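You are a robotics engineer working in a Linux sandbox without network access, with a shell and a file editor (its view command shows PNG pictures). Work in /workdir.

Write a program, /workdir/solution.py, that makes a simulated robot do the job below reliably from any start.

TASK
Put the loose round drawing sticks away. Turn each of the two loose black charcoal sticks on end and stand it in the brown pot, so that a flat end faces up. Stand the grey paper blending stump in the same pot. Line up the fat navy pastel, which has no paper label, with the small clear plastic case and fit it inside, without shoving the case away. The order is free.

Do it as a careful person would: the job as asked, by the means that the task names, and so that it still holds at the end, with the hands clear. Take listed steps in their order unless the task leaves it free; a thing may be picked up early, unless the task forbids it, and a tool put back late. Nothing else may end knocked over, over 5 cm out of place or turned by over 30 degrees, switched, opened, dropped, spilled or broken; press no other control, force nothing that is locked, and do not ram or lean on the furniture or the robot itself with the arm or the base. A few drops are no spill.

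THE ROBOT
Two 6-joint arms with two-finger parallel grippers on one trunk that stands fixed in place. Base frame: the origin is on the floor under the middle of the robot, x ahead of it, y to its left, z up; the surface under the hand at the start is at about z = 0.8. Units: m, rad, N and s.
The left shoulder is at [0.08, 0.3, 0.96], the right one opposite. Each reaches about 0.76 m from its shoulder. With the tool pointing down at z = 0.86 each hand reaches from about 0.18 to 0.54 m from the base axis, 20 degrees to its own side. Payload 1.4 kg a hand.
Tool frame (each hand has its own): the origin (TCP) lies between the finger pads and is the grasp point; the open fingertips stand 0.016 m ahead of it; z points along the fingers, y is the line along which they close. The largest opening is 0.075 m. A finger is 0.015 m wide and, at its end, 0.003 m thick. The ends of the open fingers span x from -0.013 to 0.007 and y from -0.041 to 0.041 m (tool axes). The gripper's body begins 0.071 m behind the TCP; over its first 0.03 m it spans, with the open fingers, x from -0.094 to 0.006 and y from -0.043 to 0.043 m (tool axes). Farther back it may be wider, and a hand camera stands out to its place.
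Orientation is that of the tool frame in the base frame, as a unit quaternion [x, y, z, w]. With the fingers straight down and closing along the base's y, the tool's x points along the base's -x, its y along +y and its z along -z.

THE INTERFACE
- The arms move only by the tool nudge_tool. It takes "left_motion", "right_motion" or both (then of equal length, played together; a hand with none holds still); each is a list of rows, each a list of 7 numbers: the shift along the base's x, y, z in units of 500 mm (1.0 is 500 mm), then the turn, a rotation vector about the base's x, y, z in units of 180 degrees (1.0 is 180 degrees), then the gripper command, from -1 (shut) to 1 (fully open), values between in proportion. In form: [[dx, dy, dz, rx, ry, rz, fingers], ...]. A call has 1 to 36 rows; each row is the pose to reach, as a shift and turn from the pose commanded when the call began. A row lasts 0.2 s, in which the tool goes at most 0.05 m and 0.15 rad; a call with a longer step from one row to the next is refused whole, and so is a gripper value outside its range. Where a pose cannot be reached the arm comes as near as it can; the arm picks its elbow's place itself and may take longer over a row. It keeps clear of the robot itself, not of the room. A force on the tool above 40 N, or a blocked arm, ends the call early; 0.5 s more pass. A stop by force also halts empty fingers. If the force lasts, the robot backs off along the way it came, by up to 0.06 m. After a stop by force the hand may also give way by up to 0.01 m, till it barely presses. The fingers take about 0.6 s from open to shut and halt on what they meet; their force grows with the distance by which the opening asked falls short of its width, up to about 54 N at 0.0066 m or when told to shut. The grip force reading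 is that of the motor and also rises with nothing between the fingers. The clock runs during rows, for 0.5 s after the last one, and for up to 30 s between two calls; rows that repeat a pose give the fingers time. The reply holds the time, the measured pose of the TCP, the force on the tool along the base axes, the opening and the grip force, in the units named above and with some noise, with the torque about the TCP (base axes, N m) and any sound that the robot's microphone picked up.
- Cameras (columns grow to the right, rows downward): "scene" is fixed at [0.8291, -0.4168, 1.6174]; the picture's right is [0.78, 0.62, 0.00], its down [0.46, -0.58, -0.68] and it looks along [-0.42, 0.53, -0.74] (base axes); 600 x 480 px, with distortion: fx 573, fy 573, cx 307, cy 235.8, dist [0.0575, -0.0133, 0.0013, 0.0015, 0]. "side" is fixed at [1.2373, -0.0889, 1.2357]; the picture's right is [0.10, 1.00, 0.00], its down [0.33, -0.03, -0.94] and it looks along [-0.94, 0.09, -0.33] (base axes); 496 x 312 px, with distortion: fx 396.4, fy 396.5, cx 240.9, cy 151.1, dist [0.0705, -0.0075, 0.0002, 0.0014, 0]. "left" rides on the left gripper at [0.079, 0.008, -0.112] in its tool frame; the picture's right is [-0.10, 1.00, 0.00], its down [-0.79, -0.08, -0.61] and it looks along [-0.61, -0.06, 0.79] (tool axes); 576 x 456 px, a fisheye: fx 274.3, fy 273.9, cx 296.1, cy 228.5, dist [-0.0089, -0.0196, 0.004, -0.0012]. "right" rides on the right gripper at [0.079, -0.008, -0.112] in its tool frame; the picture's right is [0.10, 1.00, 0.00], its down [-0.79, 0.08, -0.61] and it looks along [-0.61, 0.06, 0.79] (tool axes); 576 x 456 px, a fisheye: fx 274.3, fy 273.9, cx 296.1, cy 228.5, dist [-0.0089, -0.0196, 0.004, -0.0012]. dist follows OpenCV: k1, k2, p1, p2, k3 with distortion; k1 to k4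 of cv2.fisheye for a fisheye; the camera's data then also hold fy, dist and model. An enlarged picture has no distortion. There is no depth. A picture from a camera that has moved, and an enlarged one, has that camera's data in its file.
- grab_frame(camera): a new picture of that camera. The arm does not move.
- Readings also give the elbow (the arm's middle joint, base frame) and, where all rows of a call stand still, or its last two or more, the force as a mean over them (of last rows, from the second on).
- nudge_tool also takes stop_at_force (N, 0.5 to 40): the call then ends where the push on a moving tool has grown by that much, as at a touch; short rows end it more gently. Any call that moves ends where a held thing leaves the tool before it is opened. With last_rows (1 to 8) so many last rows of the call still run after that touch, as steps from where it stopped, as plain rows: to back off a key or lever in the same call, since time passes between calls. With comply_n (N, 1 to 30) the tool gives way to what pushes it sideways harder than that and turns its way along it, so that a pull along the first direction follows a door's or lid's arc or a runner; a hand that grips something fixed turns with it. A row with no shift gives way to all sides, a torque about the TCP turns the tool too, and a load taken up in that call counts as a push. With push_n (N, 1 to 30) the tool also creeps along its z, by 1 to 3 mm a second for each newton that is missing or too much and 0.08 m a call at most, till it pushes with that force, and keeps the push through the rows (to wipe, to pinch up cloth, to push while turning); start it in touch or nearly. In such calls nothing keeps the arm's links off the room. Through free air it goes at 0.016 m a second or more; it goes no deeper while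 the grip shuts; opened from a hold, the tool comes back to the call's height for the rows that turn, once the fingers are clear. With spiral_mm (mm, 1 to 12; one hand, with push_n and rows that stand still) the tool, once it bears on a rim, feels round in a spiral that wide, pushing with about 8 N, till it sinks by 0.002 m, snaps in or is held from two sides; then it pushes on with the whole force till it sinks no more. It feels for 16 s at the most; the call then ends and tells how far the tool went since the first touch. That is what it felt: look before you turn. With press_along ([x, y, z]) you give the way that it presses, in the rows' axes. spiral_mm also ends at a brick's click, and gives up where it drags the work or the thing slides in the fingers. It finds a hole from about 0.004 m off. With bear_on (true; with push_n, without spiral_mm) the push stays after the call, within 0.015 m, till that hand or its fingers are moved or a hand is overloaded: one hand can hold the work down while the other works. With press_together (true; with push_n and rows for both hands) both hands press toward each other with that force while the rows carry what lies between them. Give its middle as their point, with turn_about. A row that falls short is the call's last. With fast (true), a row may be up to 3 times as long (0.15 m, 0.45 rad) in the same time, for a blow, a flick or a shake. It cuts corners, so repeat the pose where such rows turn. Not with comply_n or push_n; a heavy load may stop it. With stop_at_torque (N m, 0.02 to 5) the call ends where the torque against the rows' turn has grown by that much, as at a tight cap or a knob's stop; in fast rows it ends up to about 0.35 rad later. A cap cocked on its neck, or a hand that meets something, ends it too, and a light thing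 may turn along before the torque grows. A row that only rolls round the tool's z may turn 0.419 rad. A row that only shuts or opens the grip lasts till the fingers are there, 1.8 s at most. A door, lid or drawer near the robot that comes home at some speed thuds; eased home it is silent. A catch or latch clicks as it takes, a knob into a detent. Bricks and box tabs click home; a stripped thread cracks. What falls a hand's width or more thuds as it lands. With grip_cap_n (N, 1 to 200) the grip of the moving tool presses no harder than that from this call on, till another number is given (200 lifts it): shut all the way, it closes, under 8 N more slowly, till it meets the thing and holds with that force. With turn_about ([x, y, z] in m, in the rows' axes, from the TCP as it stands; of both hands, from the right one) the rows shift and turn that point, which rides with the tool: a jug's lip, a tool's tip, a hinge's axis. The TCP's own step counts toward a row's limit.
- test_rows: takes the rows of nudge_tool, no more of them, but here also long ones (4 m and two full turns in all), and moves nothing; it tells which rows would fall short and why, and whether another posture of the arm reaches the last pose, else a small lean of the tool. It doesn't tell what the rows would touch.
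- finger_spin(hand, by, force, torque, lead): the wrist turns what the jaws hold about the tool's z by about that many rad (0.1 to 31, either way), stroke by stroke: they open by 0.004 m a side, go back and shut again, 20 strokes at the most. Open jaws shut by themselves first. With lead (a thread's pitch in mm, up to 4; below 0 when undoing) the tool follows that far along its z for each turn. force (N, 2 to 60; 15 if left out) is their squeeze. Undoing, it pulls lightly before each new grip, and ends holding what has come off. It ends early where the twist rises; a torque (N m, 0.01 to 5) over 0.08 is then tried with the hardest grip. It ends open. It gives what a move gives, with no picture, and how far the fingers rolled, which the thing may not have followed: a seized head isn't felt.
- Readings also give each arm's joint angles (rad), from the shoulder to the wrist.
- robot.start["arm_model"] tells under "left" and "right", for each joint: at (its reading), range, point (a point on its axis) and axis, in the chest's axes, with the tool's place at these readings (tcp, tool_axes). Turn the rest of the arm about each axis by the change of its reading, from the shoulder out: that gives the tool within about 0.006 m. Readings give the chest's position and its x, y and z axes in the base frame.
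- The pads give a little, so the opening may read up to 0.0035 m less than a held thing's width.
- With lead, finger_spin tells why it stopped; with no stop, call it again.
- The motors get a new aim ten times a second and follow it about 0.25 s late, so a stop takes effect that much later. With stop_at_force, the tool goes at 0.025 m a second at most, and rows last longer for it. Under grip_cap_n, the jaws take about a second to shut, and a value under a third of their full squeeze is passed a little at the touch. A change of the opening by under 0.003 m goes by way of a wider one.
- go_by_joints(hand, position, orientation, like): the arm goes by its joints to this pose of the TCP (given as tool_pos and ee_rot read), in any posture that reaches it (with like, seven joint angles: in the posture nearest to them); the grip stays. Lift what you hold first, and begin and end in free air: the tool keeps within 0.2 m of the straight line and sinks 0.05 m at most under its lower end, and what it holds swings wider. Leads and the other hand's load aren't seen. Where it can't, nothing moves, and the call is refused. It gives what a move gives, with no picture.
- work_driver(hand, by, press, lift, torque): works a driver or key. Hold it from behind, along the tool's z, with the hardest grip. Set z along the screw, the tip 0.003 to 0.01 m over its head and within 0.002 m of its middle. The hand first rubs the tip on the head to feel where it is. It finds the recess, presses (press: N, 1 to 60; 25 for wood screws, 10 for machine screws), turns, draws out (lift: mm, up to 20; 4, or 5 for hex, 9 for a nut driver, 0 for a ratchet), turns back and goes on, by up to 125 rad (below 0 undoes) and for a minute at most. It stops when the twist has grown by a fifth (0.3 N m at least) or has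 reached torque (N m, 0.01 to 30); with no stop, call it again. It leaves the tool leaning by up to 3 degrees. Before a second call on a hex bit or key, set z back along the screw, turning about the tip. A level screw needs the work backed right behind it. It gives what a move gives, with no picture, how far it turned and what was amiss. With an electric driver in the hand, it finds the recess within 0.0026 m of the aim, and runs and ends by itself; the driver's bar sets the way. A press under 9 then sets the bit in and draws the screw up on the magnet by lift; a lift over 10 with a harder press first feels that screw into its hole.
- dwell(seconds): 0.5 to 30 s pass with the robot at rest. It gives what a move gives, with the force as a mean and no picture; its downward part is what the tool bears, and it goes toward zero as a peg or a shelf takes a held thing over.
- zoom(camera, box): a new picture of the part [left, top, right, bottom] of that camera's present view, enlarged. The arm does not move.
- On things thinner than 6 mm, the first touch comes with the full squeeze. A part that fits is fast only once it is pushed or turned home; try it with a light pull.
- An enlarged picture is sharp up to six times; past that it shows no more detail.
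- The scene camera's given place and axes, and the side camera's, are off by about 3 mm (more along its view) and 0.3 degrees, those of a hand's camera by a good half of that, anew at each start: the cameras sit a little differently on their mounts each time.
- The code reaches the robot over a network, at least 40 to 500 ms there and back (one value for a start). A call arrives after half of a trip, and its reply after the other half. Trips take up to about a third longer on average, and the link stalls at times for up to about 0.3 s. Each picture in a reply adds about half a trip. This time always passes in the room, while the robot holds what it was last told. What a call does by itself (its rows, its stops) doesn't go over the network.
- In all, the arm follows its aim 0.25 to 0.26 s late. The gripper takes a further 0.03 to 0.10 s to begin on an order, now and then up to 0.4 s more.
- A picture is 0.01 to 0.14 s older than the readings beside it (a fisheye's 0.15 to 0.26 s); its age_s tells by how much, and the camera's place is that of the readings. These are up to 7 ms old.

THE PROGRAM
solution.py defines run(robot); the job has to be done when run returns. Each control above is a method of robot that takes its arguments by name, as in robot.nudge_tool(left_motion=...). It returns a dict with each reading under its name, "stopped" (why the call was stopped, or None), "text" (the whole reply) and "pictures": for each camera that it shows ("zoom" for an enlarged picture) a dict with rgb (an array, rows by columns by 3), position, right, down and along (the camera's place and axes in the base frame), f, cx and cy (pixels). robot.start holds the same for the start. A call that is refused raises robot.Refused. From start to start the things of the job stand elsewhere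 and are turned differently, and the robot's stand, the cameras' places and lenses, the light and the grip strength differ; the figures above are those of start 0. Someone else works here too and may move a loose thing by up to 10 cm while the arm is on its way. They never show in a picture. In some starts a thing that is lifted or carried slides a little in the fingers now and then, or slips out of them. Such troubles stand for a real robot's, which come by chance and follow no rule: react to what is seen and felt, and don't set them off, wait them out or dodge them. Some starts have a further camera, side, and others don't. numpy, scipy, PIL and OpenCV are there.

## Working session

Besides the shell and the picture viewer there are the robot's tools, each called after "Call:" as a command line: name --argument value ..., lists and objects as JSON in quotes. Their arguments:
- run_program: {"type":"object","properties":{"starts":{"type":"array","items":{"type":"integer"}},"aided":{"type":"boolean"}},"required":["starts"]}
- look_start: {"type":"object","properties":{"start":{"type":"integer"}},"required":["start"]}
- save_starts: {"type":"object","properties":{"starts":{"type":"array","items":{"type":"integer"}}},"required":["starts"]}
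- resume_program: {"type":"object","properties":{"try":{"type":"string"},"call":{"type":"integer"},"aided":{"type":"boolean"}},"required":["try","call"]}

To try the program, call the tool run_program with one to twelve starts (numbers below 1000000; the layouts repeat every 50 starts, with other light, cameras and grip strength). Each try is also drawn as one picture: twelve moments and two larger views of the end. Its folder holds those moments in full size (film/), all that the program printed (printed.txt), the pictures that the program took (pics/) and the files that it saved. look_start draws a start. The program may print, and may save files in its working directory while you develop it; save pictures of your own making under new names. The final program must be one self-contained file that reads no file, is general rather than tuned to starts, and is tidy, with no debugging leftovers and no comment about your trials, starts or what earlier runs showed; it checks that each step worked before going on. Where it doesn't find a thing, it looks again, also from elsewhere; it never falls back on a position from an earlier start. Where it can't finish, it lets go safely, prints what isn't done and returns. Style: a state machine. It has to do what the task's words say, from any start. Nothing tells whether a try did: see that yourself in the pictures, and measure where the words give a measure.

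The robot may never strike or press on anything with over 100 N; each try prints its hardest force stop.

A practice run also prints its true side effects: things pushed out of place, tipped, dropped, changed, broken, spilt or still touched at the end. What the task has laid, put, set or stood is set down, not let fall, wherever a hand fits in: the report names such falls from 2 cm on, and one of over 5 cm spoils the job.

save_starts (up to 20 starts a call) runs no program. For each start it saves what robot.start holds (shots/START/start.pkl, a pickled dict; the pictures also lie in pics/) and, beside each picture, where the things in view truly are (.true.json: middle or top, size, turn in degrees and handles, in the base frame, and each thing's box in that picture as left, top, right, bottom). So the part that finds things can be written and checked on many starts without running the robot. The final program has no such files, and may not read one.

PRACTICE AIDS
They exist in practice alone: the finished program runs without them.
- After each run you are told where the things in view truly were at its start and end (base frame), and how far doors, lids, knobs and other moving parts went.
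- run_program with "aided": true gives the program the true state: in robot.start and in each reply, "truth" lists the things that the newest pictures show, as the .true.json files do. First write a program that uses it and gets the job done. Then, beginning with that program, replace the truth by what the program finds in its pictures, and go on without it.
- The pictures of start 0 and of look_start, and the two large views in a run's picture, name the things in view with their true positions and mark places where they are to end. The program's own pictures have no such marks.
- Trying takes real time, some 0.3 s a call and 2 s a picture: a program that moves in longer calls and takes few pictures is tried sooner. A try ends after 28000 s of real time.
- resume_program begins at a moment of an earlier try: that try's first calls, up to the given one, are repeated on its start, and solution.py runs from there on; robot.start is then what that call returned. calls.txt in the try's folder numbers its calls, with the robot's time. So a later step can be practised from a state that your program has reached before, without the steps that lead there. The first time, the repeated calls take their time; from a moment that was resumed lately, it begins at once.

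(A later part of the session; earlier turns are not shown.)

```bash
cd /workdir && cat src/e_job.py
```

```text
# ------------------------------------------------------------------ measuring

def search_window(kind, edge):
    """Centre and reach of the part of the table where such a thing can be."""
    if kind is POT:
        return np.array([0.68, 0.03]), (0.24, 0.32)
    return np.array([(edge + 0.78) / 2, 0.0]), ((0.78 - edge) / 2, 0.44)


def near(view, expected, reach):
    """The thing that best matches an expected one, with its ends in the same order."""
    def unlikeness(thing):
        return (np.linalg.norm((thing.middle - expected.middle)[:2]) / 0.1
                + abs(line_angle(thing.yaw - expected.yaw)) - 2 * thing.score)

    found = find(view, expected.kind, expected.middle, (reach, reach), 5, ranged=True)
    seen = min(found, key=unlikeness, default=None)
    if seen and np.cos(seen.yaw - expected.yaw) < 0:
        seen.pose = seen.pose @ turn(np.pi * UP)
    return seen


def follow_held(view, pose, held):
    """A held thing's pose in the tool frame, after whatever it has slid."""
    guess = Thing(held.kind, pose @ held.pose)
    if held.kind is PASTEL:
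        across, down, ray = view.sight_axes(guess.middle)
        seen = fit(View(view.picture, view.eye), guess, [across, down, 2 * ray], [pose[:3, 2]])
    else:
        axis, y = guess.pose[:3, 0], pose[:3, 1]
        seen = fit(view, guess, [axis, y], [y, np.cross(axis, y)], origin(pose))
    if seen.score < held.kind.least_score:
        seen = guess
    view.hide(seen.surface, margin=3)
    return Thing(held.kind, np.linalg.inv(pose) @ seen.pose, seen.score)


def sight_pot(view, expected):
    """The pot from close by: where it is, and how it seems to lean; None if it isn't there."""
    across, down, ray = view.sight_axes(expected.middle)
    steps = np.arange(-0.036, 0.037, 0.006)
    guesses = [shift(a * across + b * down + c * ray) @ expected.pose
               for a, b, c in product(steps, steps, (-0.015, 0.015))]
    guesses.sort(key=lambda pose: -agreement(view, POT, pose, 0.003))
    fits = [fit(view, Thing(POT, pose), [across, down, 2 * ray], 0.7 * np.eye(3)[:2],
                origin(pose) + UP * POT.height / 2) for pose in guesses[:3]]
    return next(iter(surest(fits, POT.least_score - 0.08)), None)


def sight_case(view, expected):
    """The case from close by, with the tilt that it seems to have; None if it isn't there."""
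    def refit(case):
        along, across = case.pose[:3, :2].T
        return fit(view, case, [along, across, 2 * view.sight_axes(case.middle)[2]], [UP, across])

    tracked = refit(expected)
    found = near(view, expected, 0.035)
    found = found and refit(found)
    if found and found.score > tracked.score + 0.04:
        return found
    return tracked if tracked.score >= CASE.least_score else None


def pot_mouth(view, pot):
    """Colours on a patch that covers the pot's mouth and what stands out of it."""
    return view.sample(level_grid(pot.middle[:2], (0.06, 0.06), 0.001, TABLE + POT.height + 0.01))


def has_gained(before, after):
    """Does one patch show something as wide as a stick that the other lacks?"""
    change = np.nan_to_num(after - before)
    changed = (np.abs(change - np.median(change, (0, 1))) > (0.3, 0.2)).any(-1)
    return cv2.morphologyEx(np.uint8(changed), cv2.MORPH_OPEN, np.ones((4, 4))).sum() > 60


def lies_in(pastel, case):
    along, across, _ = (pastel.middle - case.middle) @ case.pose[:3, :3]
    return (abs(along) < 0.036 and abs(across) < 0.008
            and abs(line_angle(pastel.yaw - case.yaw)) < 12 * DEGREE)


# ----------------------------------------------------------- the state machine

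class State(Enum):
    SURVEY = auto()
    CHOOSE = auto()
    APPROACH = auto()
    GRIP = auto()
    STAND = auto()
    ALIGN = auto()
    INSERT = auto()
    RELOCATE = auto()
    LAY = auto()
    FINISH = auto()
    END = auto()


class Job:
    """Each state is a method that does one step, checks it and returns the next state."""
    MOST_FETCHES = 20
    ORDER = {CHARCOAL: 0, STUMP: 4, PASTEL: 6}

    def __init__(self, robot):
        self.robot = robot
        self.arms = {side: Arm(robot, side) for side in SHOULDERS}
        self.world = self.plan = self.held = None
        self.seen = None  # what the hand is making for, as its camera last showed it
        self.stowing = None  # how the hand holds the pastel once that lies in the case
        self.stood = []  # kinds of the sticks seen to stand in the pot
        self.released = None  # kind of a stick let go in the pot and not yet seen there
        self.mouth = None  # the pot's mouth at the last survey
        self.boxed = False
        self.mirages = []  # things that the hand's camera did not bear out
        self.setbacks = []
        self.fetches = self.relocations = 0

    @property
    def arm(self):
        return self.arms[self.plan.grasp.side]

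    def wanted(self):
        """How many things of each kind should be in sight on the table."""
        return {POT: 1, PASTEL: int(not self.boxed), CASE: int(not self.boxed),
                CHARCOAL: 2 - self.stood.count(CHARCOAL), STUMP: 1 - self.stood.count(STUMP)}

    def grab(self, camera):
        return View(self.robot.grab_frame(camera=camera)["pictures"][camera])

    def enlarge(self, scene, points):
        """An enlarged scene picture round some points."""
        pixels = scene.pixels(points)
        size = np.array(scene.colours.shape[1::-1])
        half = size / 2 * np.clip(1.3 * (np.ptp(pixels, axis=0) / size).max(), 0.25, 1)
        centre = np.clip((pixels.min(0) + pixels.max(0)) / 2, half, size - half)
        frame = [int(edge) for edge in (*(centre - half), *(centre + half))]
        return View(self.robot.zoom(camera="scene", box=frame)["pictures"]["zoom"])

    def spot(self, scene, kind, edge, count, hidden=()):
        """Things of one kind in the scene picture; doubtful ones are checked in an enlargement."""
        things = []
        for guess in find(scene, kind, *search_window(kind, edge), leniency=0.15)[:count + 3]:
            surplus = len(things) >= count
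            if surplus and guess.score < kind.least_score + 0.2:
                break
            if guess.score < 0.8 or surplus:
                close = self.enlarge(scene, guess.surface)
                for thing in hidden:
                    close.hide(thing.surface)
                guess = max(find(close, kind, guess.middle, (0.012, 0.012), 2, leniency=1),
                            key=lambda thing: thing.score)
            if self.is_credible(guess, things, 0.2 * surplus):
                things.append(guess)
        return things

    def is_credible(self, thing, known, margin=0.0):
        doubted = any(other.kind is thing.kind and other.coincides(thing) for other in self.mirages)
        return (thing.score >= thing.kind.least_score + max(margin, 0.25 * doubted)
                and not any(other.kind is thing.kind and other.distance_to(thing.middle) < 0.003
                            for other in known))

    def other_views(self, scene):
        """Further pictures of the table, from ever farther afield."""
        for x, y in product((0.38, 0.62), (-0.25, 0.0, 0.25)):
            yield self.enlarge(scene, level_grid((x, y), (0.14, 0.14), 0.0699, TABLE).reshape(-1, 3))
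        if "side" in self.robot.start["pictures"]:
            yield self.grab("side")
        for arm in self.arms.values():
            sign = np.sign(SHOULDERS[arm.side][1])
            for x, y in ((0.33, 0.25), (0.33, 0.08), (0.46, 0.12)):
                arm.swing(shift([x, sign * y, 0.97]) @ tool_axes(np.pi - sign * 0.5, -0.35),
                          self.world)
                yield arm.look()
            arm.park(self.world)

    def survey(self):
        """Clear the view, see what the last step did, and find what is left."""
        for arm in self.arms.values():
            arm.park(self.world)
        scene = self.grab("scene")
        edge = table_edge(scene)
        things = self.spot(scene, POT, edge, 1)[:1]
        if things:
            mouth = pot_mouth(self.enlarge(scene, things[0].surface), things[0])
            if self.released and (self.mouth is None or has_gained(self.mouth, mouth)):
                self.stood.append(self.released)
            self.mouth = mouth
        elif self.released:
            self.stood.append(self.released)
        self.released = None
        for kind in STICKS:
            things += self.spot(scene, kind, edge, self.wanted()[kind])
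        pastels = self.spot(scene, PASTEL, edge, 1)[:1]
        for pastel in pastels:
            scene.hide(pastel.surface, margin=1)
        things += pastels + self.spot(scene, CASE, edge, 1, pastels)[:1]
        self.world = World(scene, edge, things, self.setbacks)
        self.search(scene)
        pastel, case = self.world.one(PASTEL), self.world.one(CASE)
        if pastel and case:
            self.boxed = lies_in(pastel, case)
        return State.CHOOSE

    def search(self, scene):
        """Look again, also from elsewhere, for things that the scene picture didn't show."""
        def missing():
            return [kind for kind, count in self.wanted().items()
                    if sum(thing.kind is kind for thing in self.world.things) < count]

        for view in self.other_views(scene) if missing() else ():
            for kind in missing():
                for thing in find(view, kind, *search_window(kind, self.world.edge)):
                    if kind in missing() and self.is_credible(thing, self.world.things, 0.12):
                        self.world.swap(None, thing)
            if not missing():
                break

    def loose(self):
        return [thing for thing in self.world.things
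                if thing.kind in STICKS or thing.kind is PASTEL and not self.boxed]

    def choose(self):
        """Take up the thing that is easiest to stow next."""
        world = self.world
        plans = [best_plan(world, thing, len(self.stood)) for thing in self.loose()
                 if world.one(POT if thing.kind in STICKS else CASE)]
        plans = [plan for plan in plans if plan]
        if not plans or self.fetches >= self.MOST_FETCHES:
            return State.FINISH
        self.plan = min(plans, key=lambda plan: plan.cost + self.ORDER[plan.thing.kind])
        self.fetches += 1
        self.relocations = 0
        return State.APPROACH

    def give_up_grasp(self):
        self.setbacks.append((self.plan.grasp.side, self.plan.grasp.pose(self.plan.thing)))
        return State.SURVEY

    def approach(self):
        """Bring the open hand over the thing, and see whether it lies as planned."""
        arm, world, thing = self.arm, self.world, self.plan.thing
        for other in self.arms.values():
            if other is not arm:
                other.park(world)
        arm.opening = approach_gap(thing.kind)
        if not arm.swing(raised(self.plan.grasp.pose(thing), HOVER), world):
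            return self.give_up_grasp()
        self.seen = seen = near(arm.look(), thing, 0.06)
        if seen is None:
            self.mirages.append(thing)
            return self.give_up_grasp()
        if (np.linalg.norm((seen.middle - thing.middle)[:2]) > 0.035
                or abs(line_angle(seen.yaw - thing.yaw)) > 15 * DEGREE):
            world.swap(thing, seen.laid_flat())
            return State.CHOOSE
        return State.GRIP

    def straddle_stick(self, seen):
        """Set the fingertips on the table on both sides of a stick; returns it as seen then."""
        arm, grasp = self.arm, self.plan.grasp
        for _ in range(3):
            if not arm.touch_table(grasp.reachable_pose(seen.laid_flat())):
                return None
            seen = near(arm.look(), seen.laid_flat(), 0.025)
            if seen is None:
                return None
            pose = grasp.reachable_pose(seen.laid_flat())
            if (np.linalg.norm(arm.miss(pose, STICK_PINCH)[:2]) < 0.005
                    and abs(turn_between(arm.pose, pose)[2]) < 6 * DEGREE):
                break
        return seen.laid_flat()

    def straddle_pastel(self, seen):
        """Steer the fingertips to the pastel's ends by eye; returns it as seen then."""
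        arm, grasp = self.arm, self.plan.grasp
        for _ in range(4):
            if not arm.settle(grasp.reachable_pose(seen), 0.0012, PASTEL_PINCH):
                return None
            seen = near(arm.look(), seen, 0.025)
            if seen is None:
                return None
            miss = arm.miss(grasp.reachable_pose(seen), PASTEL_PINCH) @ arm.pose[:3, :3]
            if (np.abs(miss) < (0.002, 0.004, 0.002)).all():
                break
        return seen

    def grip(self):
        """Get the fingers round the thing, shut them and lift it."""
        arm, thing = self.arm, self.plan.thing
        seen = (self.straddle_stick if thing.kind in STICKS else self.straddle_pastel)(self.seen)
        if seen is None:
            return self.give_up_grasp()
        self.held = as_gripped(arm.pose, seen, self.plan.grasp)
        arm.set_fingers(0)
        if not arm.holds(thing.kind):
            arm.set_fingers(approach_gap(thing.kind))
            return self.give_up_grasp()
        self.world.swap(thing)
        arm.rise(HOVER + 0.02)
        if not arm.holds(thing.kind):
            return State.SURVEY
        if self.plan.stopover:
            return State.LAY
        return State.STAND if thing.kind in STICKS else State.ALIGN

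    def stand(self):
        """Turn the held stick on end, lower it into the pot and let go of it there."""
        arm, world, kind, slot = self.arm, self.world, self.held.kind, len(self.stood)
        self.held = follow_held(arm.look(), arm.pose, self.held)
        poses = pot_poses(world, arm.side, self.held, world.one(POT), slot)
        if poses is None:
            return State.LAY
        arm.misread = 0.0
        arm.swing(poses[0], world, self.held)
        if not arm.holds(kind):
            return State.SURVEY
        view = arm.look()
        self.held = follow_held(view, arm.pose, self.held)
        pot = sight_pot(view, world.one(POT))
        if pot is None:
            return State.RELOCATE
        levelling = turn(np.cross(pot.pose[:3, 2], UP), origin(arm.pose))
        askew = np.linalg.inv(arm.pose) @ levelling @ arm.pose
        pot = Thing(POT, levelling @ pot.pose)
        stick = Thing(kind, askew @ self.held.pose)
        poses = pot_poses(world, arm.side, stick, pot, slot)
        if poses is None:
            return State.LAY
        lookout, entry, seated, _ = poses
        arm.go(raised(entry, 0.035), entry, pace=0.015)
        if not arm.holds(kind):
            return State.SURVEY
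        left = arm.lower(seated, foot_of(stick))
        if 0.012 < left < POT.height - 0.02 and arm.holds(kind):
            arm.wiggle(0.008 * arm.pose[:3, 1], 0.004)
            left = arm.lower(seated, foot_of(stick))
        if left > 0.025 and arm.holds(kind):
            arm.go(raised(entry, 0.045), raised(lookout, 0.04))
            return State.RELOCATE
        arm.set_fingers(approach_gap(kind))
        self.released = kind
        arm.go(raised(entry, 0.01), raised(lookout, 0.03), pace=0.015)
        return State.SURVEY

    def seat(self):
        """The tool's pose at which the held pastel would lie in the case as last seen."""
        case = self.seen
        rest = case.middle + UP * (FLOOR + (PASTEL.height - CASE.height) / 2)
        pose = self.stowing.reachable_pose(case)
        skew = line_angle(case.yaw - Thing(PASTEL, pose @ self.held.pose).yaw)
        return pinned(turn(skew * UP) @ pose, self.held.middle, rest)

    def gauge(self):
        """Look at the held pastel and the case. Returns how far the pastel is from its seat:
        along the case, across it and above it; None if one of the two is gone."""
        arm = self.arm
        if not arm.holds(PASTEL):
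            return None
        view = arm.look()
        self.held = follow_held(view, arm.pose, self.held)
        case = sight_case(view, self.seen)
        if case is None:
            return None
        self.seen = case
        return -arm.miss(self.seat(), self.held.middle) @ case.pose[:3, :3]

    def align(self):
        """Carry the pastel over the case and line the two up by eye."""
        arm, world = self.arm, self.world
        self.seen, self.stowing = world.one(CASE), case_grasp(world, arm.side)
        if self.stowing is None:
            return State.LAY
        arm.swing(raised(self.seat(), CASE_DEPTH + 0.025), world, self.held)
        for _ in range(6):
            offset = self.gauge()
            if offset is None:
                return State.RELOCATE
            if ((np.abs(offset) < (0.008, 0.0012, CASE_DEPTH + 0.004)).all()
                    and abs(turn_between(arm.pose, self.seat())[2]) < 1.5 * DEGREE):
                break
            height = CASE_DEPTH + (0.006 if offset[2] > CASE_DEPTH + 0.015 else 0.0)
            arm.settle(raised(self.seat(), height), 0.001, self.held.middle)
        return State.INSERT if abs(offset[1]) < 0.003 else State.RELOCATE

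    def insert(self):
        """Ease the pastel down into the case, work it past the rim, and let go of it."""
        arm = self.arm
        arm.go(raised(self.seat(), 0.011), pace=0.004)
        offset = self.gauge()
        for _ in range(3):
            if offset is None or offset[2] < 0.009:
                break
            arm.wiggle(0.006 * self.seen.pose[:3, 0], 0.003)
            offset = self.gauge()
        if offset is None or offset[2] > 0.02 or abs(offset[1]) > 0.005:
            arm.rise(0.07)
            return State.RELOCATE
        arm.rise(0.008)
        # Fingers that open while they leave the case cannot lift it with them.
        for opening, height in ((approach_gap(CASE), 0.018), (FULL_GAP, 0.045)):
            arm.set_fingers(opening)
            arm.rise(height, pace=0.008)
        view, case = arm.look(), self.seen
        pastel = near(view, Thing(PASTEL, case.pose), 0.03)
        if pastel:
            view.hide(pastel.surface, margin=3)
            self.boxed = lies_in(pastel, near(view, case, 0.02) or case)
        return State.SURVEY

    def relocate(self):
        """The pot or the case wasn't where it should be: find it anew, with the thing in hand."""
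        arm, world = self.arm, self.world
        target, state = (POT, State.STAND) if self.held.kind in STICKS else (CASE, State.ALIGN)
        self.relocations += 1
        if not arm.holds(self.held.kind):
            return State.SURVEY
        if self.relocations > 2:
            return State.LAY
        arm.swing(raised(self.plan.grasp.pose(self.plan.thing), HOVER + 0.01), world, self.held)
        if not arm.holds(self.held.kind):
            return State.SURVEY
        found = self.spot(self.grab("scene"), target, world.edge, 1)
        if not found:
            return State.LAY
        world.swap(world.one(target), found[0])
        return state

    def lay(self):
        """Set the held thing down: at its stopover, or else where it came from."""
        arm, world, grasp = self.arm, self.world, self.plan.grasp
        kind, pose = self.held.kind, grasp.pose(self.plan.thing)
        if self.plan.stopover:
            options = grasps(world, arm.side, self.plan.stopover, [grasp.lean / DEGREE], 0)
            pose = next(option for option in options if not option.flip).pose(self.plan.stopover)
        arm.swing(raised(pose, HOVER), world, self.held)
        if arm.holds(kind):
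            arm.touch_table(pose)
            arm.set_fingers(approach_gap(kind))
            arm.rise(HOVER + 0.02, pace=0.01)
        return State.SURVEY

    def finish(self):
        for arm in self.arms.values():
            arm.park(self.world)
        undone = [f"a {kind.name} is not seen to stand in the pot" for kind in STICKS
                  for _ in range(max(self.wanted()[kind],
                                     sum(thing.kind is kind for thing in self.loose())))]
        undone += ["the navy pastel is not seen to lie in its case"] * (not self.boxed)
        print("Not done: " + "; ".join(undone) if undone else "Everything is put away.")
        return State.END


def run(robot):
    job, state = Job(robot), State.SURVEY
    while state is not State.END:
        state = getattr(job, state.name.lower())()
```

```bash
cd /workdir && cat dev/build.sh dev/hook.py dev/s1.py dev/c1.py dev/e1.py; ls runs | tail -20; ls dev
```

```text
cd /workdir; cat src/[a-z]_*.py > dev/sol.py
if [ "$1" = final ]; then cp dev/sol.py solution.py; else cat dev/sol.py dev/hook.py > solution.py; fi


# ======================= development hook (not part of the final program)
import pickle as _pk, time as _time, traceback as _tb, sys as _sys
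_LOG=open('log.txt','w'); _EV=[]; _S={'truth':[], 't':0,'n':0,'job':None,'npic':0}
_N={CHARCOAL:'charcoal stick',STUMP:'paper blending stump',PASTEL:'fat pastel',CASE:'clear pastel case',POT:'brush water pot'}
def L(*a): print(*a,file=_LOG,flush=True)
def mm(v): return ','.join('%.0f'%(1000*x) for x in v)
def mm1(v): return ','.join('%.1f'%(1000*x) for x in v)
def _true(kind,at):
    c=[t for t in _S['truth'] if t['name']==_N[kind] and 'centre' in t]
    return min(c,key=lambda t:np.linalg.norm(np.array(t['centre'])-at),default=None)
def _ts(kind,at):
    t=_true(kind,at)
    return '' if t is None else ' T[%s %s y%.0f t%s%s]'%(kind.name[:2],mm(t['centre']),t.get('yaw',0),t.get('tilt',t.get('tilt_deg','')),' f%.0f'%(1000*t['foot_top_z'][0]) if kind in STICKS and 'foot_top_z' in t else '')
def TH(t): return 'None' if t is None else '%s %s y%.0f s%.2f'%(t.kind.name[:2],mm(t.middle),t.yaw/DEGREE,t.score)
class _R:
    def __init__(s,r): s._r=r; s.start=r.start; s.Refused=r.Refused; _S['truth']=r.start.get('truth',[])
    def __getattr__(s,n):
        f=getattr(s._r,n)
        def g(**k):
            r=f(**k); _S['n']+=1
            if r.get('truth'): _S['truth']=r['truth']
            _S['t']=r.get('time',_S['t'])
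            for p in r.get('pictures',{}).values(): p['n']=_S['n']
            if r.get('stopped'): L('   STOPPED',r['stopped']); print('STOP',_S['n'],r['stopped'][:80])
            if 'sound' in r or 'heard' in r.get('text',''): L('   SOUND',r.get('sound'),r['text'][-120:])
            return r
        return g
def _wrap(owner,name,after):
    f=getattr(owner,name)
    def g(*a,**k):
        r=f(*a,**k)
        try: after(r,*a,**k)
        except Exception: L('hook error',_tb.format_exc()[-300:])
        return r
    setattr(owner,name,g)
def _ev(tag,view,things,**k):
    _EV.append(dict(tag=tag,pic=view.picture,eye=view.eye,nan=np.packbits(np.isnan(view.colours[...,0])),things=[(t.kind.name,t.pose,t.score) for t in things if t],truth=_S['truth'],**k))
class _G:
    def __getattr__(s,n): return globals()[n]
    def __setattr__(s,n,v): globals()[n]=v
_M=_G()
def _a(r,view,exp,*a,**k):
    L('  near #%d'%view.picture['n'],TH(r),'d',mm1(r.middle-exp.middle) if r else '',_ts(exp.kind,exp.middle)); _ev('near',view,[r],exp=(exp.kind.name,exp.pose))
_wrap(_M,'near',_a)
_fh=follow_held
def follow_held(view,pose,held):
    v0=View(view.picture); v0.eye=view.eye; v0.colours=view.colours.copy()
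    r=_fh(view,pose,held); w=Thing(r.kind,pose@r.pose,r.score); t=_true(r.kind,w.middle); o=''
    if t: o=' true-in-tool '+mm((np.array(t['centre'])-origin(pose))@pose[:3,:3])+' wt%.0f'%(np.arcsin(abs(w.pose[2,0]))/DEGREE)
    L('  held #%d'%view.picture['n'],mm1(held.middle),'->',mm1(r.middle),'b%.0f->%.0f'%tuple(np.arctan2(h.pose[2,0],np.hypot(h.pose[0,0],h.pose[1,0]))/DEGREE for h in (held,r)),'s%.2f'%r.score,o,_ts(r.kind,w.middle))
    _ev('held',v0,[w],tool=pose,exp=(held.kind.name,held.pose)); return r
def _a(r,view,exp,*a,**k):
    L('  pot #%d'%view.picture['n'],TH(r),'d',mm(r.middle-exp.middle) if r else '','tilt',np.round(r.pose[:2,2]/DEGREE,1) if r else '',_ts(POT,exp.middle)); _ev('pot',view,[r],exp=(exp.kind.name,exp.pose))
_wrap(_M,'sight_pot',_a)
_wrap(_M,'has_gained',lambda r,a,b:(L('  gained',r),_EV.append(dict(tag='gain',a=np.float16(a),b=np.float16(b),r=r))))
def _held():
    j=_S['job']; o=''
    if j.held is not None and j.plan:
        at=carry(j.arm.pose,[j.held.middle])[0]; o=_ts(j.held.kind,at)+_ts(POT if j.held.kind in STICKS else CASE,at)
    return o
def _a(r,arm,pose,*a,**k): L('  swing' if not a or not isinstance(a[0],float) else '  settle','#%d'%_S['n'],arm.side[0],r,'to',mm(origin(pose)),'miss',mm1(arm.miss(pose)),'gap%.1f'%(1000*arm.gap))
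_wrap(Arm,'swing',_a); _wrap(Arm,'settle',_a)
_wrap(Arm,'touch_table',lambda r,arm,pose:L('  touch #%d'%_S['n'],r,'misread %.1f'%(1000*arm.misread),'miss',mm1(arm.miss(pose))))
_wrap(Arm,'lower',lambda r,arm,*a:L('  lower #%d left %.1f'%(_S['n'],1000*r),_held()))
_wrap(Arm,'wiggle',lambda r,arm,*a:L('  wiggle #%d'%_S['n'],mm(origin(arm.pose)),_held()))
def _a(r,view,exp,*a,**k):
    L('  case #%d'%view.picture['n'],TH(r),_ts(CASE,exp.middle)); _ev('case',view,[r],exp=(exp.kind.name,exp.pose))
_wrap(_M,'sight_case',_a)
_sf=Arm.set_fingers
def _set(arm,o):
    b=_held() if o else ''; _sf(arm,o); L('  fingers #%d'%_S['n'],'%.0f gap %.1f'%(1000*o,1000*arm.gap),'at',mm(origin(arm.pose)),b,'=>',_held())
Arm.set_fingers=_set
_go=Arm.go
def _g(arm,*p,**k):
    r=_go(arm,*p,**k)
    if _sys._getframe(1).f_code.co_name not in ('settle','touch_table','rise','lower') or _sys._getframe(2).f_code.co_name in('stand','insert') and _sys._getframe(1).f_code.co_name=='rise': L('  go #%d'%_S['n'],'miss',mm1(arm.miss(p[-1])),_held())
    return r
Arm.go=_g
_wrap(Job,'spot',lambda r,j,scene,kind,*a:L('  spot',kind.name[:2],' | '.join(TH(t) for t in r)))
_wrap(Job,'enlarge',lambda r,j,scene,p:_ev('zoom',r,[],at=p.mean(0)))
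_wrap(Job,'grab',lambda r,j,c:_ev(c,r,[]))
def _a(r,j):
    if r is None: return
    p=_true(PASTEL,j.seen.middle); c=_true(CASE,j.seen.middle); o=''
    if p and c:
        y=np.radians(c['yaw']); y+=np.pi*(np.cos(y-j.seen.yaw)<0)
        o='true '+mm((np.array(p['centre'])-c['centre']-UP*0.002)@turn(y*UP)[:3,:3])+' ct%s'%c.get('tilt')
    L('  GAUGE',mm1(r),o)
_wrap(Job,'gauge',_a)
def _st(name):
    f=getattr(Job,name)
    def g(j):
        _S['job']=j; L('%s #%d t=%.0f'%(name.upper(),_S['n'],_S['t'])); _S.setdefault('seq',[]).append(name[:2]); r=f(j)
        if name=='choose' and r is State.APPROACH:
            p=j.plan; g=p.grasp; L('  plan',TH(p.thing),g.side,'b%.0f r%.0f cost %.1f'%(g.lean/DEGREE,g.roll/DEGREE,p.cost),'via '+TH(p.stopover) if p.stopover else '')
        if name=='survey': L('  edge %.3f'%j.world.edge,'stood',len(j.stood),'boxed',j.boxed,'things',len(j.world.things))
        return r
    setattr(Job,name,g)
for _n in ('survey','choose','approach','grip','stand','align','insert','relocate','lay','finish'): _st(_n)
_run=run
def run(robot):
    try: _run(_R(robot))
    except Exception: L(_tb.format_exc()); print(_tb.format_exc()[-600:])
    finally:
        print(' '.join(s for s in _S.get('seq',[]) if s not in('su','ch','fi')),'t=%.0f'%_S['t']); _pk.dump(_EV,open('ev.pkl','wb'))
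import sys,re,glob
for a in sys.argv[1:]:
  for run in sorted(glob.glob('/workdir/runs/%s*'%a),key=lambda r:(r.split('_')[0],int(r.split('start')[1]))):
    L=open(run+'/log.txt').read().split('\n'); o=run.split('/')[-1]+': '; st=''
    for i,l in enumerate(L):
        if re.match('[A-Z]+ #',l): st=l.split()[0]
        if st=='STAND' and l.startswith('  pot'): o+='p'+(re.findall(r' s(0\.\d+)',l) or ['None'])[0][1:]+' '
        if st=='STAND' and 'lower' in l: o+='L%s/f%s '%(l.split()[3],(re.findall(r' f(\d+)',l) or ['?'])[0])
        if st=='INSERT' and 'GAUGE' in l: o+='G%s(%s) '%(','.join('%.0f'%float(x) for x in l.split()[1].split(',')[1:]),','.join(l.split()[3].split(',')[1:]) if 'true' in l else '')
        if st=='INSERT' and 'fingers' in l and ' 63 ' in l: o+='rel%s '%(re.findall(r'T\[na \S+,(\d+)',l) or ['?'])[0]
        if 'STOPPED' in l: o+='STOP@%s '%st
        if 'near' in l and 'None' in l: o+='None@%s '%st
        if 'touch' in l and 'False' in l: o+='touchFalse '
        if 'gained False' in l: o+='NOGAIN '
        if 'Traceback' in l: o+='CRASH '
    print(o)
import sys,glob; sys.path.insert(0,'/workdir/dev')
from e1 import *
import sol
def samples(runs):
    for run in runs:
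        ev=load(run)
        for e in ev:
            if e['tag']=='held' and e['exp'][0]==PASTEL.name:
                c0=[q for q in ev if q['tag']=='case' and q['pic']['n']==e['pic']['n'] and q['things']]
                tp=[q for q in e['truth'] if q['name']=='fat pastel']; tc=[q for q in e['truth'] if q['name']=='clear pastel case']
                if c0 and tp and tc: yield run,e,c0[0],tp[0],tc[0]
def err(e,p,c,tp,tc):
    ax=turn(c.yaw*UP)[:3,:3]
    if ax[:,1]@e['tool'][:3,0]<0: ax=ax*[-1,-1,1]
    y=np.radians(tc['yaw']); y+=np.pi*(heading(y)@ax[:,0]<0)
    cax=c.pose[:3,:3]*(1 if c.pose[:3,0]@ax[:,0]>0 else np.array([-1,-1,1]))
    est=(p.middle-c.middle)@cax; tr=(np.array(tp['centre'])-tc['centre']-UP*0.0005)@turn(y*UP)[:3,:3]
    pa=cax.T@p.pose[:3,0]
    dy=line_angle(np.arctan2(pa[1],pa[0])-np.radians(tp['yaw']-tc['yaw']))/DEGREE
    return np.r_[(est-tr)*1e3,dy,tr[2]*1e3]
def table(runs,fn):
    R={}
    for run,e,c0,tp,tc in samples(runs):
        p,c=fn(e,c0); R.setdefault(run,[]).append(np.r_[err(e,p,c,tp,tc),c.score,p.score,np.arcsin(c.pose[2,0])/DEGREE])
    M=[]
    for run,r in R.items():
        r=np.array(r); l=r[r[:,4]<45]
        if len(l): M.append(np.median(l,0)); print(run,len(l),'med',np.round(M[-1][[0,1,2,3,7]],1),'sd',np.round(l.std(0)[[0,1,2,3,7]],1),'s',np.round(M[-1][5:7],2),'hi',np.round(r[r[:,4]>=45].mean(0)[:4],1) if (r[:,4]>=45).any() else '')
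    print('mean',np.round(np.mean(M,0)[:4],1),'sd',np.round(np.std(M,0)[:4],1))
def asrun(e,c0): return Thing(PASTEL,*e['things'][0][1:]),Thing(CASE,*c0['things'][0][1:])
def free(e,c0):
    p,c=asrun(e,c0); v=view_of(c0); r=v.sight_axes(c.middle)[2]; x,y=c.pose[:3,:2].T
    fs=[fit(v,Thing(CASE,shift(d*r+a*x)@c.pose),[x,y,2*r],[UP,y+0*x,]) for d,a in ((0,0),(-.012,.004),(-.012,-.004))]
    return p,max(fs,key=lambda t:t.score)
if __name__=='__main__':
    runs=[r.split('/')[-1] for a in sys.argv[1:] for r in sorted(glob.glob('/workdir/runs/%s*'%a))]
    table(runs,asrun); table(runs,free)
import sys,pickle,numpy as np,cv2
sys.path.insert(0,'/workdir/dev')
from sol import *
from mont import mont
K={k.name:k for k in (CHARCOAL,STUMP,PASTEL,CASE,POT)}
def load(run): return pickle.load(open('/workdir/runs/%s/ev.pkl'%run,'rb'))
def view_of(e):
    v=View(e['pic']); v.eye=e['eye']; m=np.unpackbits(e['nan'])[:v.colours[...,0].size].reshape(v.colours.shape[:2]).astype(bool); v.colours[m]=np.nan; return v
def draw(v,things,col=(0,255,0),img=None,S=2,gain=1):
    if img is None:
        img=cv2.resize(np.uint8(np.clip(v.picture['rgb'][...,::-1].astype(float)*gain,0,255)),None,fx=S,fy=S,interpolation=cv2.INTER_CUBIC)
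    for t in things:
        for part,spots,n in outlines(v,t.kind,t.pose):
            for p in v.pixels(spots): cv2.circle(img,tuple(np.int32(np.round((p+.5)*S-.5))),1,col,-1)
    return img
def show(e,S=2,exp=True,gain=1):
    v=view_of(e); img=draw(v,[Thing(K[n],p,s) for n,p,s in e['things']],S=S,gain=gain)
    if exp and e['tag'] in('near','pot'): draw(v,[Thing(K[e['exp'][0]],e['exp'][1])],(0,0,255),img,S)
    return img
if __name__=='__main__':
    ev=load(sys.argv[1]); ns=[int(a) for a in sys.argv[2:]]; ims=[]
    for n in ns:
        es=[e for e in ev if e.get('pic',{}).get('n')==n]; img=show(es[0])
        for e in es[1:]: draw(view_of(e),[Thing(K[n],p,s) for n,p,s in e['things']],(0,255,255),img)
        cv2.putText(img,str(n),(10,30),0,1,(0,0,255),2); ims.append(img)
    h=max(i.shape[0] for i in ims); w=max(i.shape[1] for i in ims); ims=[cv2.copyMakeBorder(i,0,h-i.shape[0],0,w-i.shape[1],0) for i in ims]
    c=1 if len(ims)==1 else 2 if len(ims)<=4 else 3
    while len(ims)%c: ims.append(np.zeros_like(ims[0]))
    out=np.vstack([np.hstack(ims[i:i+c]) for i in range(0,len(ims),c)]); f=min(1,1700/out.shape[1]); cv2.imwrite('/tmp/e.png',cv2.resize(out,None,fx=f,fy=f,interpolation=cv2.INTER_AREA))
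008_start6
008_start7
008_start8
008_start9
009_start0
010_start0
010_start1
010_start2
010_start3
010_start4
010_start5
011_start5
012_start1
012_start10
012_start14
012_start18
012_start21
012_start4
012_start5
012_start7
__pycache__
build.sh
c1.py
e1.py
hook.py
lib.py
ls.py
m1.png
m2.png
mont.py
o1.txt
o2.txt
p1.py
s1.py
sol.py
t1.py
t2.py
t3.py
t4.py
t5.py
v1.py
v2.py
v3.py
v4.py
v5.py
v6.py
```

```bash
cd /workdir && ls shots | wc -l; ls shots/7 shots/7/pics; cat dev/v1.py; cat dev/mont.py; python3 - <<'E'
import cv2,numpy as np
ims=[cv2.imread('/workdir/shots/%d/pics/000_scene.png'%s) for s in (7,30,45,38,43,39)]
out=np.vstack([np.hstack(ims[:3]),np.hstack(ims[3:])]); cv2.imwrite('/tmp/m.png',out)
E
```

```text
50
shots/7:
pics
start.pkl

shots/7/pics:
000_left.json
000_left.png
000_left.true.json
000_right.json
000_right.png
000_right.true.json
000_scene.json
000_scene.png
000_scene.true.json
000_side.json
000_side.png
000_side.true.json
import sys,time; sys.path.insert(0,'/workdir/dev')
from sol import *
import sol,pickle,glob,json
NAMES={CHARCOAL:'charcoal stick',STUMP:'paper blending stump',PASTEL:'fat pastel',CASE:'clear case',POT:'brush water pot'}
def truth(s):
    d={}
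    for f in glob.glob(f'/workdir/shots/{s%50}/pics/*.true.json'):
        for t in json.load(open(f))['things']: d[(t['name'],tuple(t.get('centre',t.get('top'))))]=t
    return {k:[(np.array(key[1]),np.radians(t['yaw'])) for key,t in d.items() if key[0]==n] for k,n in NAMES.items()}
def report(v,T,kinds=NAMES):
    e=table_edge(v); o='%.2f '%e
    for k in kinds:
        c,r=((0.72,0.03),(0.22,0.3)) if k is POT else (((e+0.76)/2,0.0),((0.76-e)/2,0.42))
        fits=find(v,k,c,r,leniency=1)
        o+='|'+k.name[:2]+' '
        used=set()
        for p,y in T[k]:
            m=[i for i,t in enumerate(fits) if np.linalg.norm((t.middle-p)[:2])<0.03]
            if m:
                t=fits[m[0]]; used|=set(m); o+='%2.0f '%(100*t.score)
            else: o+='-- '
        f=[t for i,t in enumerate(fits) if i not in used]
        o+='f%2.0f'%(100*f[0].score if f else 0)
    return o
def draw(v,things,im=None,scale=1):
    im=v.picture['rgb'][...,::-1].copy() if im is None else im
    im[np.isnan(v.colours[...,0])]//=2
    for t in things:
        col={CASE:(0,0,255),STUMP:(255,0,0),CHARCOAL:(0,255,255),PASTEL:(0,255,0),POT:(255,0,255)}[t.kind]
        for cue,sp,n in outlines(v,t.kind,t.pose):
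            for p in v.pixels(sp): cv2.circle(im,np.int32(np.round(p)),0 if t.kind is not POT else 1,col,-1)
        u=v.pixels(t.middle); cv2.putText(im,'%.2f'%t.score,(int(u[0])+18,int(u[1])-18),0,0.5,col,1)
    return im
if __name__=='__main__':
  for s in map(int,sys.argv[1:]):
    v=View([d for d in pickle.load(open(f'runs/008_start{s}/data.pkl','rb'))['D'] if d['tag']=='scene'][0]['pic']); t0=time.time()
    print('%2d'%s,report(v,truth(s)),'%.1f'%(time.time()-t0))
import sys,cv2,numpy as np
def mont(files,cols,out,scale=1.0,labels=None):
    ims=[cv2.imread(f) if isinstance(f,str) else f for f in files]
    h=max(i.shape[0] for i in ims); w=max(i.shape[1] for i in ims)
    rows=(len(ims)+cols-1)//cols
    M=np.zeros((rows*h,cols*w,3),np.uint8)
    for k,i in enumerate(ims):
        r,c=divmod(k,cols); M[r*h:r*h+i.shape[0],c*w:c*w+i.shape[1]]=i
        l=labels[k] if labels else (files[k] if isinstance(files[k],str) else str(k))
        cv2.putText(M,l[-40:],(c*w+5,r*h+18),0,0.55,(0,255,0),2)
    if scale!=1: M=cv2.resize(M,None,fx=scale,fy=scale,interpolation=cv2.INTER_AREA if scale<1 else cv2.INTER_CUBIC)
    cv2.imwrite(out,M)
if __name__=='__main__':
    mont(sys.argv[4:],int(sys.argv[1]),sys.argv[3],float(sys.argv[2]))
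```

View /tmp/m.png

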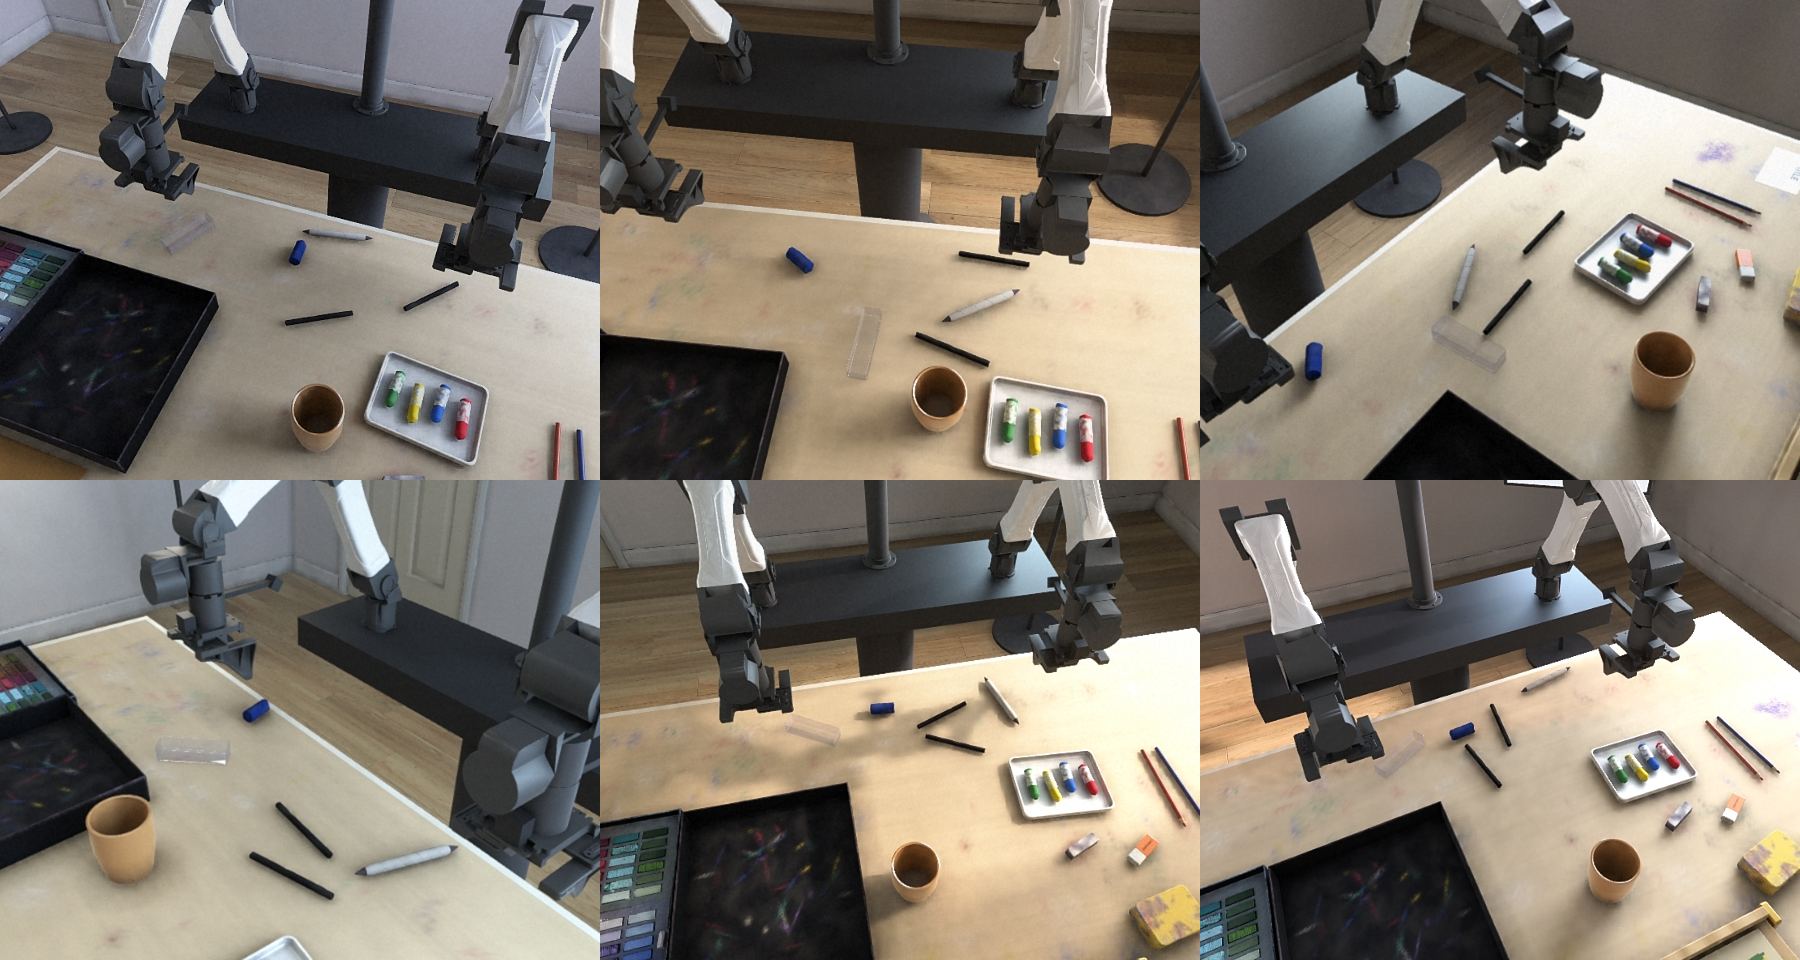

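```bash
cd /workdir && python3 dev/s1.py 012; for s in 1 4 10 21; do echo "== $s"; awk '/^INSERT/{f=1} /^SURVEY/{f=0} f' runs/012_start$s/log.txt | grep -v -e 'held #' -e 'case #' | cut -c1-170; done
```

```text
012_start1: p.71 L4.7/f804 p.76 L0.7/f803 G1,14(0,16) G1,10(1,13) G2,12(1,14) G3,13(1,14) rel829 p.70 L0.1/f804 
012_start4: p.77 L1.4/f806 p.78 L3.6/f804 p.60 L1.2/f811 G1,15(-1,15) G1,16(-1,15) G1,14(-1,13) G1,12(-1,12) rel827 
012_start5: p.62 L-1.0/f804 p.63 L1.4/f805 p.71 L-3.0/f803 G1,12(0,13) G1,1(0,1) rel823 
012_start7: p.67 L-0.6/f807 None@APPROACH p.80 L-0.7/f805 G0,15(-1,15) G-1,14(-2,15) G-4,11(-3,15) G-0,15(-1,15) rel830 p.59 L-0.5/f804 None@APPROACH 
012_start10: p.72 L-0.7/f804 p.52 L-0.2/f803 G-1,10(-1,12) G3,5(2,5) rel824 p.75 L0.4/f804 
012_start14: p.79 L0.6/f804 G-0,12(3,17) G-1,6(1,9) rel825 p.50 L3.2/f804 p.73 L85.4/f915 p.78 L-0.3/f810 
012_start18: p.76 L1.7/f805 p.66 L-2.7/f808 STOP@GRIP None@APPROACH p.56 L0.8/f804 G2,15(-0,16) G-1,22(-3,23) G-1,20(-3,21) G-1,15(-3,16) rel837 None@INSERT 
012_start21: p.77 L-0.3/f806 G1,17(-1,15) G1,16(-1,14) G3,4(0,1) rel817 p.60 L0.0/f803 p.70 L0.8/f804 
== 1
INSERT #86 t=182
  go #87 miss -0.2,-0.4,-2.7  T[na 454,-234,831 y-8 t14] T[cl 455,-234,813 y172 t0]
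  near #88 cl 453,-233,809 y168 s0.62 d -0.1,0.4,-0.1  T[cl 455,-234,813 y172 t0]
  GAUGE 0.2,0.7,13.8 true 1,0,16 ct0
  wiggle #89 454,-236,832  T[na 456,-234,828 y-8 t14] T[cl 456,-233,813 y172 t0]
  near #90 cl 454,-232,809 y168 s0.62 d 0.5,1.3,0.1  T[cl 456,-233,813 y172 t0]
  GAUGE -1.5,0.6,10.2 true -0,1,13 ct0
  wiggle #91 454,-236,832  T[na 456,-234,829 y-8 t14] T[cl 456,-233,813 y172 t0]
  near #92 cl 454,-231,808 y168 s0.62 d 0.3,-0.2,-0.1  T[cl 456,-233,813 y172 t0]
  GAUGE -1.2,1.6,11.7 true -0,1,14 ct0
  wiggle #93 456,-236,832  T[na 457,-234,829 y-9 t14] T[cl 457,-233,813 y172 t0]
  near #94 cl 455,-231,809 y168 s0.62 d 0.1,0.4,0.5  T[cl 457,-233,813 y172 t0]
  GAUGE -2.0,2.9,13.2 true -0,1,14 ct0
  go #95 miss 0.0,-0.1,7.7  T[na 457,-234,829 y-9 t14] T[cl 457,-233,813 y172 t0]
  fingers #96 63 gap 62.7 at 454,-237,832  T[na 457,-234,829 y-9 t14] T[cl 457,-233,813 y172 t0] =>  T[na 455,-228,815 y-7 t88] T[cl 457,-229,813 y173 t0]
  go #97 miss 7.4,2.0,12.1  T[na 455,-228,815 y-8 t89] T[cl 456,-230,813 y172 t0]
  fingers #98 75 gap 74.8 at 449,-239,840  T[na 455,-228,815 y-8 t89] T[cl 456,-230,813 y172 t0] =>  T[na 455,-228,815 y-8 t89] T[cl 456,-230,813 y172 t0]
  go #99 miss 0.2,0.2,1.6  T[na 455,-228,815 y-8 t89] T[cl 456,-230,813 y172 t0]
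  near #100 na 453,-224,804 y168 s0.83 d -2.1,7.1,-4.5  T[na 455,-228,815 y-8 t89]
  near #100 cl 452,-230,809 y168 s0.62 d -3.0,0.7,0.6  T[cl 456,-230,813 y172 t0]
== 4
INSERT #123 t=258
  go #124 miss -0.3,-0.4,-3.5  T[na 362,-196,830 y-161 t9] T[cl 362,-195,813 y17 t0]
  near #125 cl 363,-190,815 y18 s0.72 d 0.4,-0.5,0.3  T[cl 362,-195,813 y17 t0]
  GAUGE 0.4,0.8,15.1 true -0,-1,15 ct0
  wiggle #126 360,-191,840  T[na 362,-196,830 y-161 t9] T[cl 362,-195,813 y17 t0]
  near #127 cl 363,-190,814 y18 s0.72 d 0.4,-0.1,0.3  T[cl 362,-195,813 y17 t0]
  GAUGE 0.7,1.2,15.8 true -0,-1,15 ct0
  wiggle #128 360,-191,838  T[na 363,-196,828 y-160 t10] T[cl 363,-195,813 y17 t0]
  near #129 cl 364,-190,814 y19 s0.72 d 0.5,0.4,0.7  T[cl 363,-195,813 y17 t0]
  GAUGE 0.3,1.0,13.6 true -0,-1,13 ct0
  wiggle #130 360,-191,836  T[na 363,-197,827 y-160 t13] T[cl 363,-196,813 y18 t0]
  near #131 cl 363,-190,814 y20 s0.71 d -0.1,0.2,-0.1  T[cl 363,-196,813 y18 t0]
  GAUGE 0.5,1.0,12.1 true -0,-1,12 ct0
  go #132 miss 0.1,0.0,7.5  T[na 363,-197,827 y-161 t13] T[cl 363,-196,813 y18 t0]
  fingers #133 63 gap 62.9 at 360,-191,836  T[na 363,-197,827 y-161 t13] T[cl 363,-196,813 y18 t0] =>  T[na 361,-195,815 y-163 t37] T[cl 363,-196,813 y18 t0]
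  go #134 miss 5.3,1.5,10.3  T[na 361,-195,815 y-163 t34] T[cl 363,-196,813 y18 t0]
  fingers #135 75 gap 74.8 at 355,-192,845  T[na 361,-195,815 y-163 t34] T[cl 363,-196,813 y18 t0] =>  T[na 361,-195,815 y-163 t34] T[cl 363,-196,813 y18 t0]
  go #136 miss -0.7,1.0,-0.1  T[na 361,-195,815 y-163 t34] T[cl 363,-196,813 y18 t0]
  near #137 na 363,-192,813 y20 s0.83 d -0.6,-2.0,-1.2  T[na 361,-195,815 y-163 t34]
  near #137 cl 364,-191,815 y20 s0.90 d 0.6,-1.0,0.8  T[cl 363,-196,813 y18 t0]
== 10
INSERT #93 t=192
  go #94 miss 0.3,0.3,-0.1  T[na 379,-193,827 y-137 t8] T[cl 379,-192,813 y43 t0]
  near #95 cl 376,-191,813 y48 s0.73 d 0.1,0.4,0.1  T[cl 379,-192,813 y43 t0]
  GAUGE 0.1,-0.8,10.5 true -1,-1,12 ct0
  wiggle #96 373,-191,829  T[na 377,-195,820 y-136 t8] T[cl 379,-196,813 y44 t0]
  near #97 cl 376,-194,813 y48 s0.77 d -0.1,-2.5,-0.3  T[cl 379,-196,813 y44 t0]
  GAUGE 1.0,2.8,5.1 true -1,2,5 ct0
  go #98 miss 0.7,0.7,4.3  T[na 376,-195,824 y-136 t7] T[cl 378,-195,813 y44 t0]
  fingers #99 63 gap 62.8 at 372,-191,833  T[na 376,-195,824 y-136 t7] T[cl 378,-195,813 y44 t0] =>  T[na 378,-195,815 y-136 t3] T[cl 378,-195,813 y44 t0]
  go #100 miss -0.6,0.0,1.3  T[na 378,-195,815 y-136 t3] T[cl 378,-195,813 y44 t0]
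  fingers #101 75 gap 74.7 at 373,-191,850  T[na 378,-195,815 y-136 t3] T[cl 378,-195,813 y44 t0] =>  T[na 378,-195,815 y-136 t3] T[cl 378,-195,813 y44 t0]
  go #102 miss 1.6,0.2,0.7  T[na 378,-195,815 y-136 t3] T[cl 378,-195,813 y44 t0]
  near #103 na 376,-194,812 y49 s0.84 d 1.6,0.1,-1.9  T[na 378,-195,815 y-136 t3]
  near #103 cl 376,-194,814 y48 s0.87 d 1.2,0.8,0.1  T[cl 378,-195,813 y44 t0]
== 21
INSERT #63 t=124
  go #64 miss -0.4,-1.2,-4.1  T[na 484,-271,830 y-32 t10] T[cl 483,-271,813 y-31 t0]
  near #65 cl 483,-273,816 y149 s0.64 d 1.0,1.5,-0.6  T[cl 483,-271,813 y-31 t0]
  GAUGE -0.0,1.1,16.8 true -1,-1,15 ct0
  wiggle #66 482,-274,838  T[na 485,-270,829 y-32 t10] T[cl 483,-270,813 y-31 t0]
  near #67 cl 484,-272,816 y148 s0.64 d 0.7,0.8,0.2  T[cl 483,-270,813 y-31 t0]
  GAUGE -1.0,0.9,15.5 true -2,-1,14 ct0
  wiggle #68 482,-274,826  T[na 485,-270,816 y-32 t10] T[cl 485,-270,813 y-32 t0]
  near #69 cl 485,-272,816 y148 s0.56 d 1.9,1.0,-0.3  T[cl 485,-270,813 y-32 t0]
  GAUGE -0.2,2.9,3.8 true 0,0,1 ct0
  go #70 miss 4.7,0.2,7.6  T[na 481,-270,817 y-32 t9] T[cl 482,-271,813 y-31 t0]
  fingers #71 63 gap 62.8 at 477,-275,827  T[na 481,-270,817 y-32 t9] T[cl 482,-271,813 y-31 t0] =>  T[na 481,-270,815 y-32 t9] T[cl 483,-272,813 y-31 t0]
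  go #72 miss 0.0,0.5,0.3  T[na 481,-270,815 y-32 t8] T[cl 483,-272,813 y-31 t0]
  fingers #73 75 gap 74.9 at 476,-275,846  T[na 481,-270,815 y-32 t8] T[cl 483,-272,813 y-31 t0] =>  T[na 481,-270,815 y-32 t8] T[cl 483,-272,813 y-31 t0]
  go #74 miss -0.5,-0.9,2.5  T[na 481,-270,815 y-32 t8] T[cl 483,-272,813 y-31 t0]
  near #75 na 483,-270,813 y151 s0.85 d -1.5,1.8,-3.3  T[na 481,-270,815 y-32 t8]
  near #75 cl 483,-275,817 y148 s0.67 d -1.6,-3.8,0.9  T[cl 483,-272,813 y-31 t0]
```

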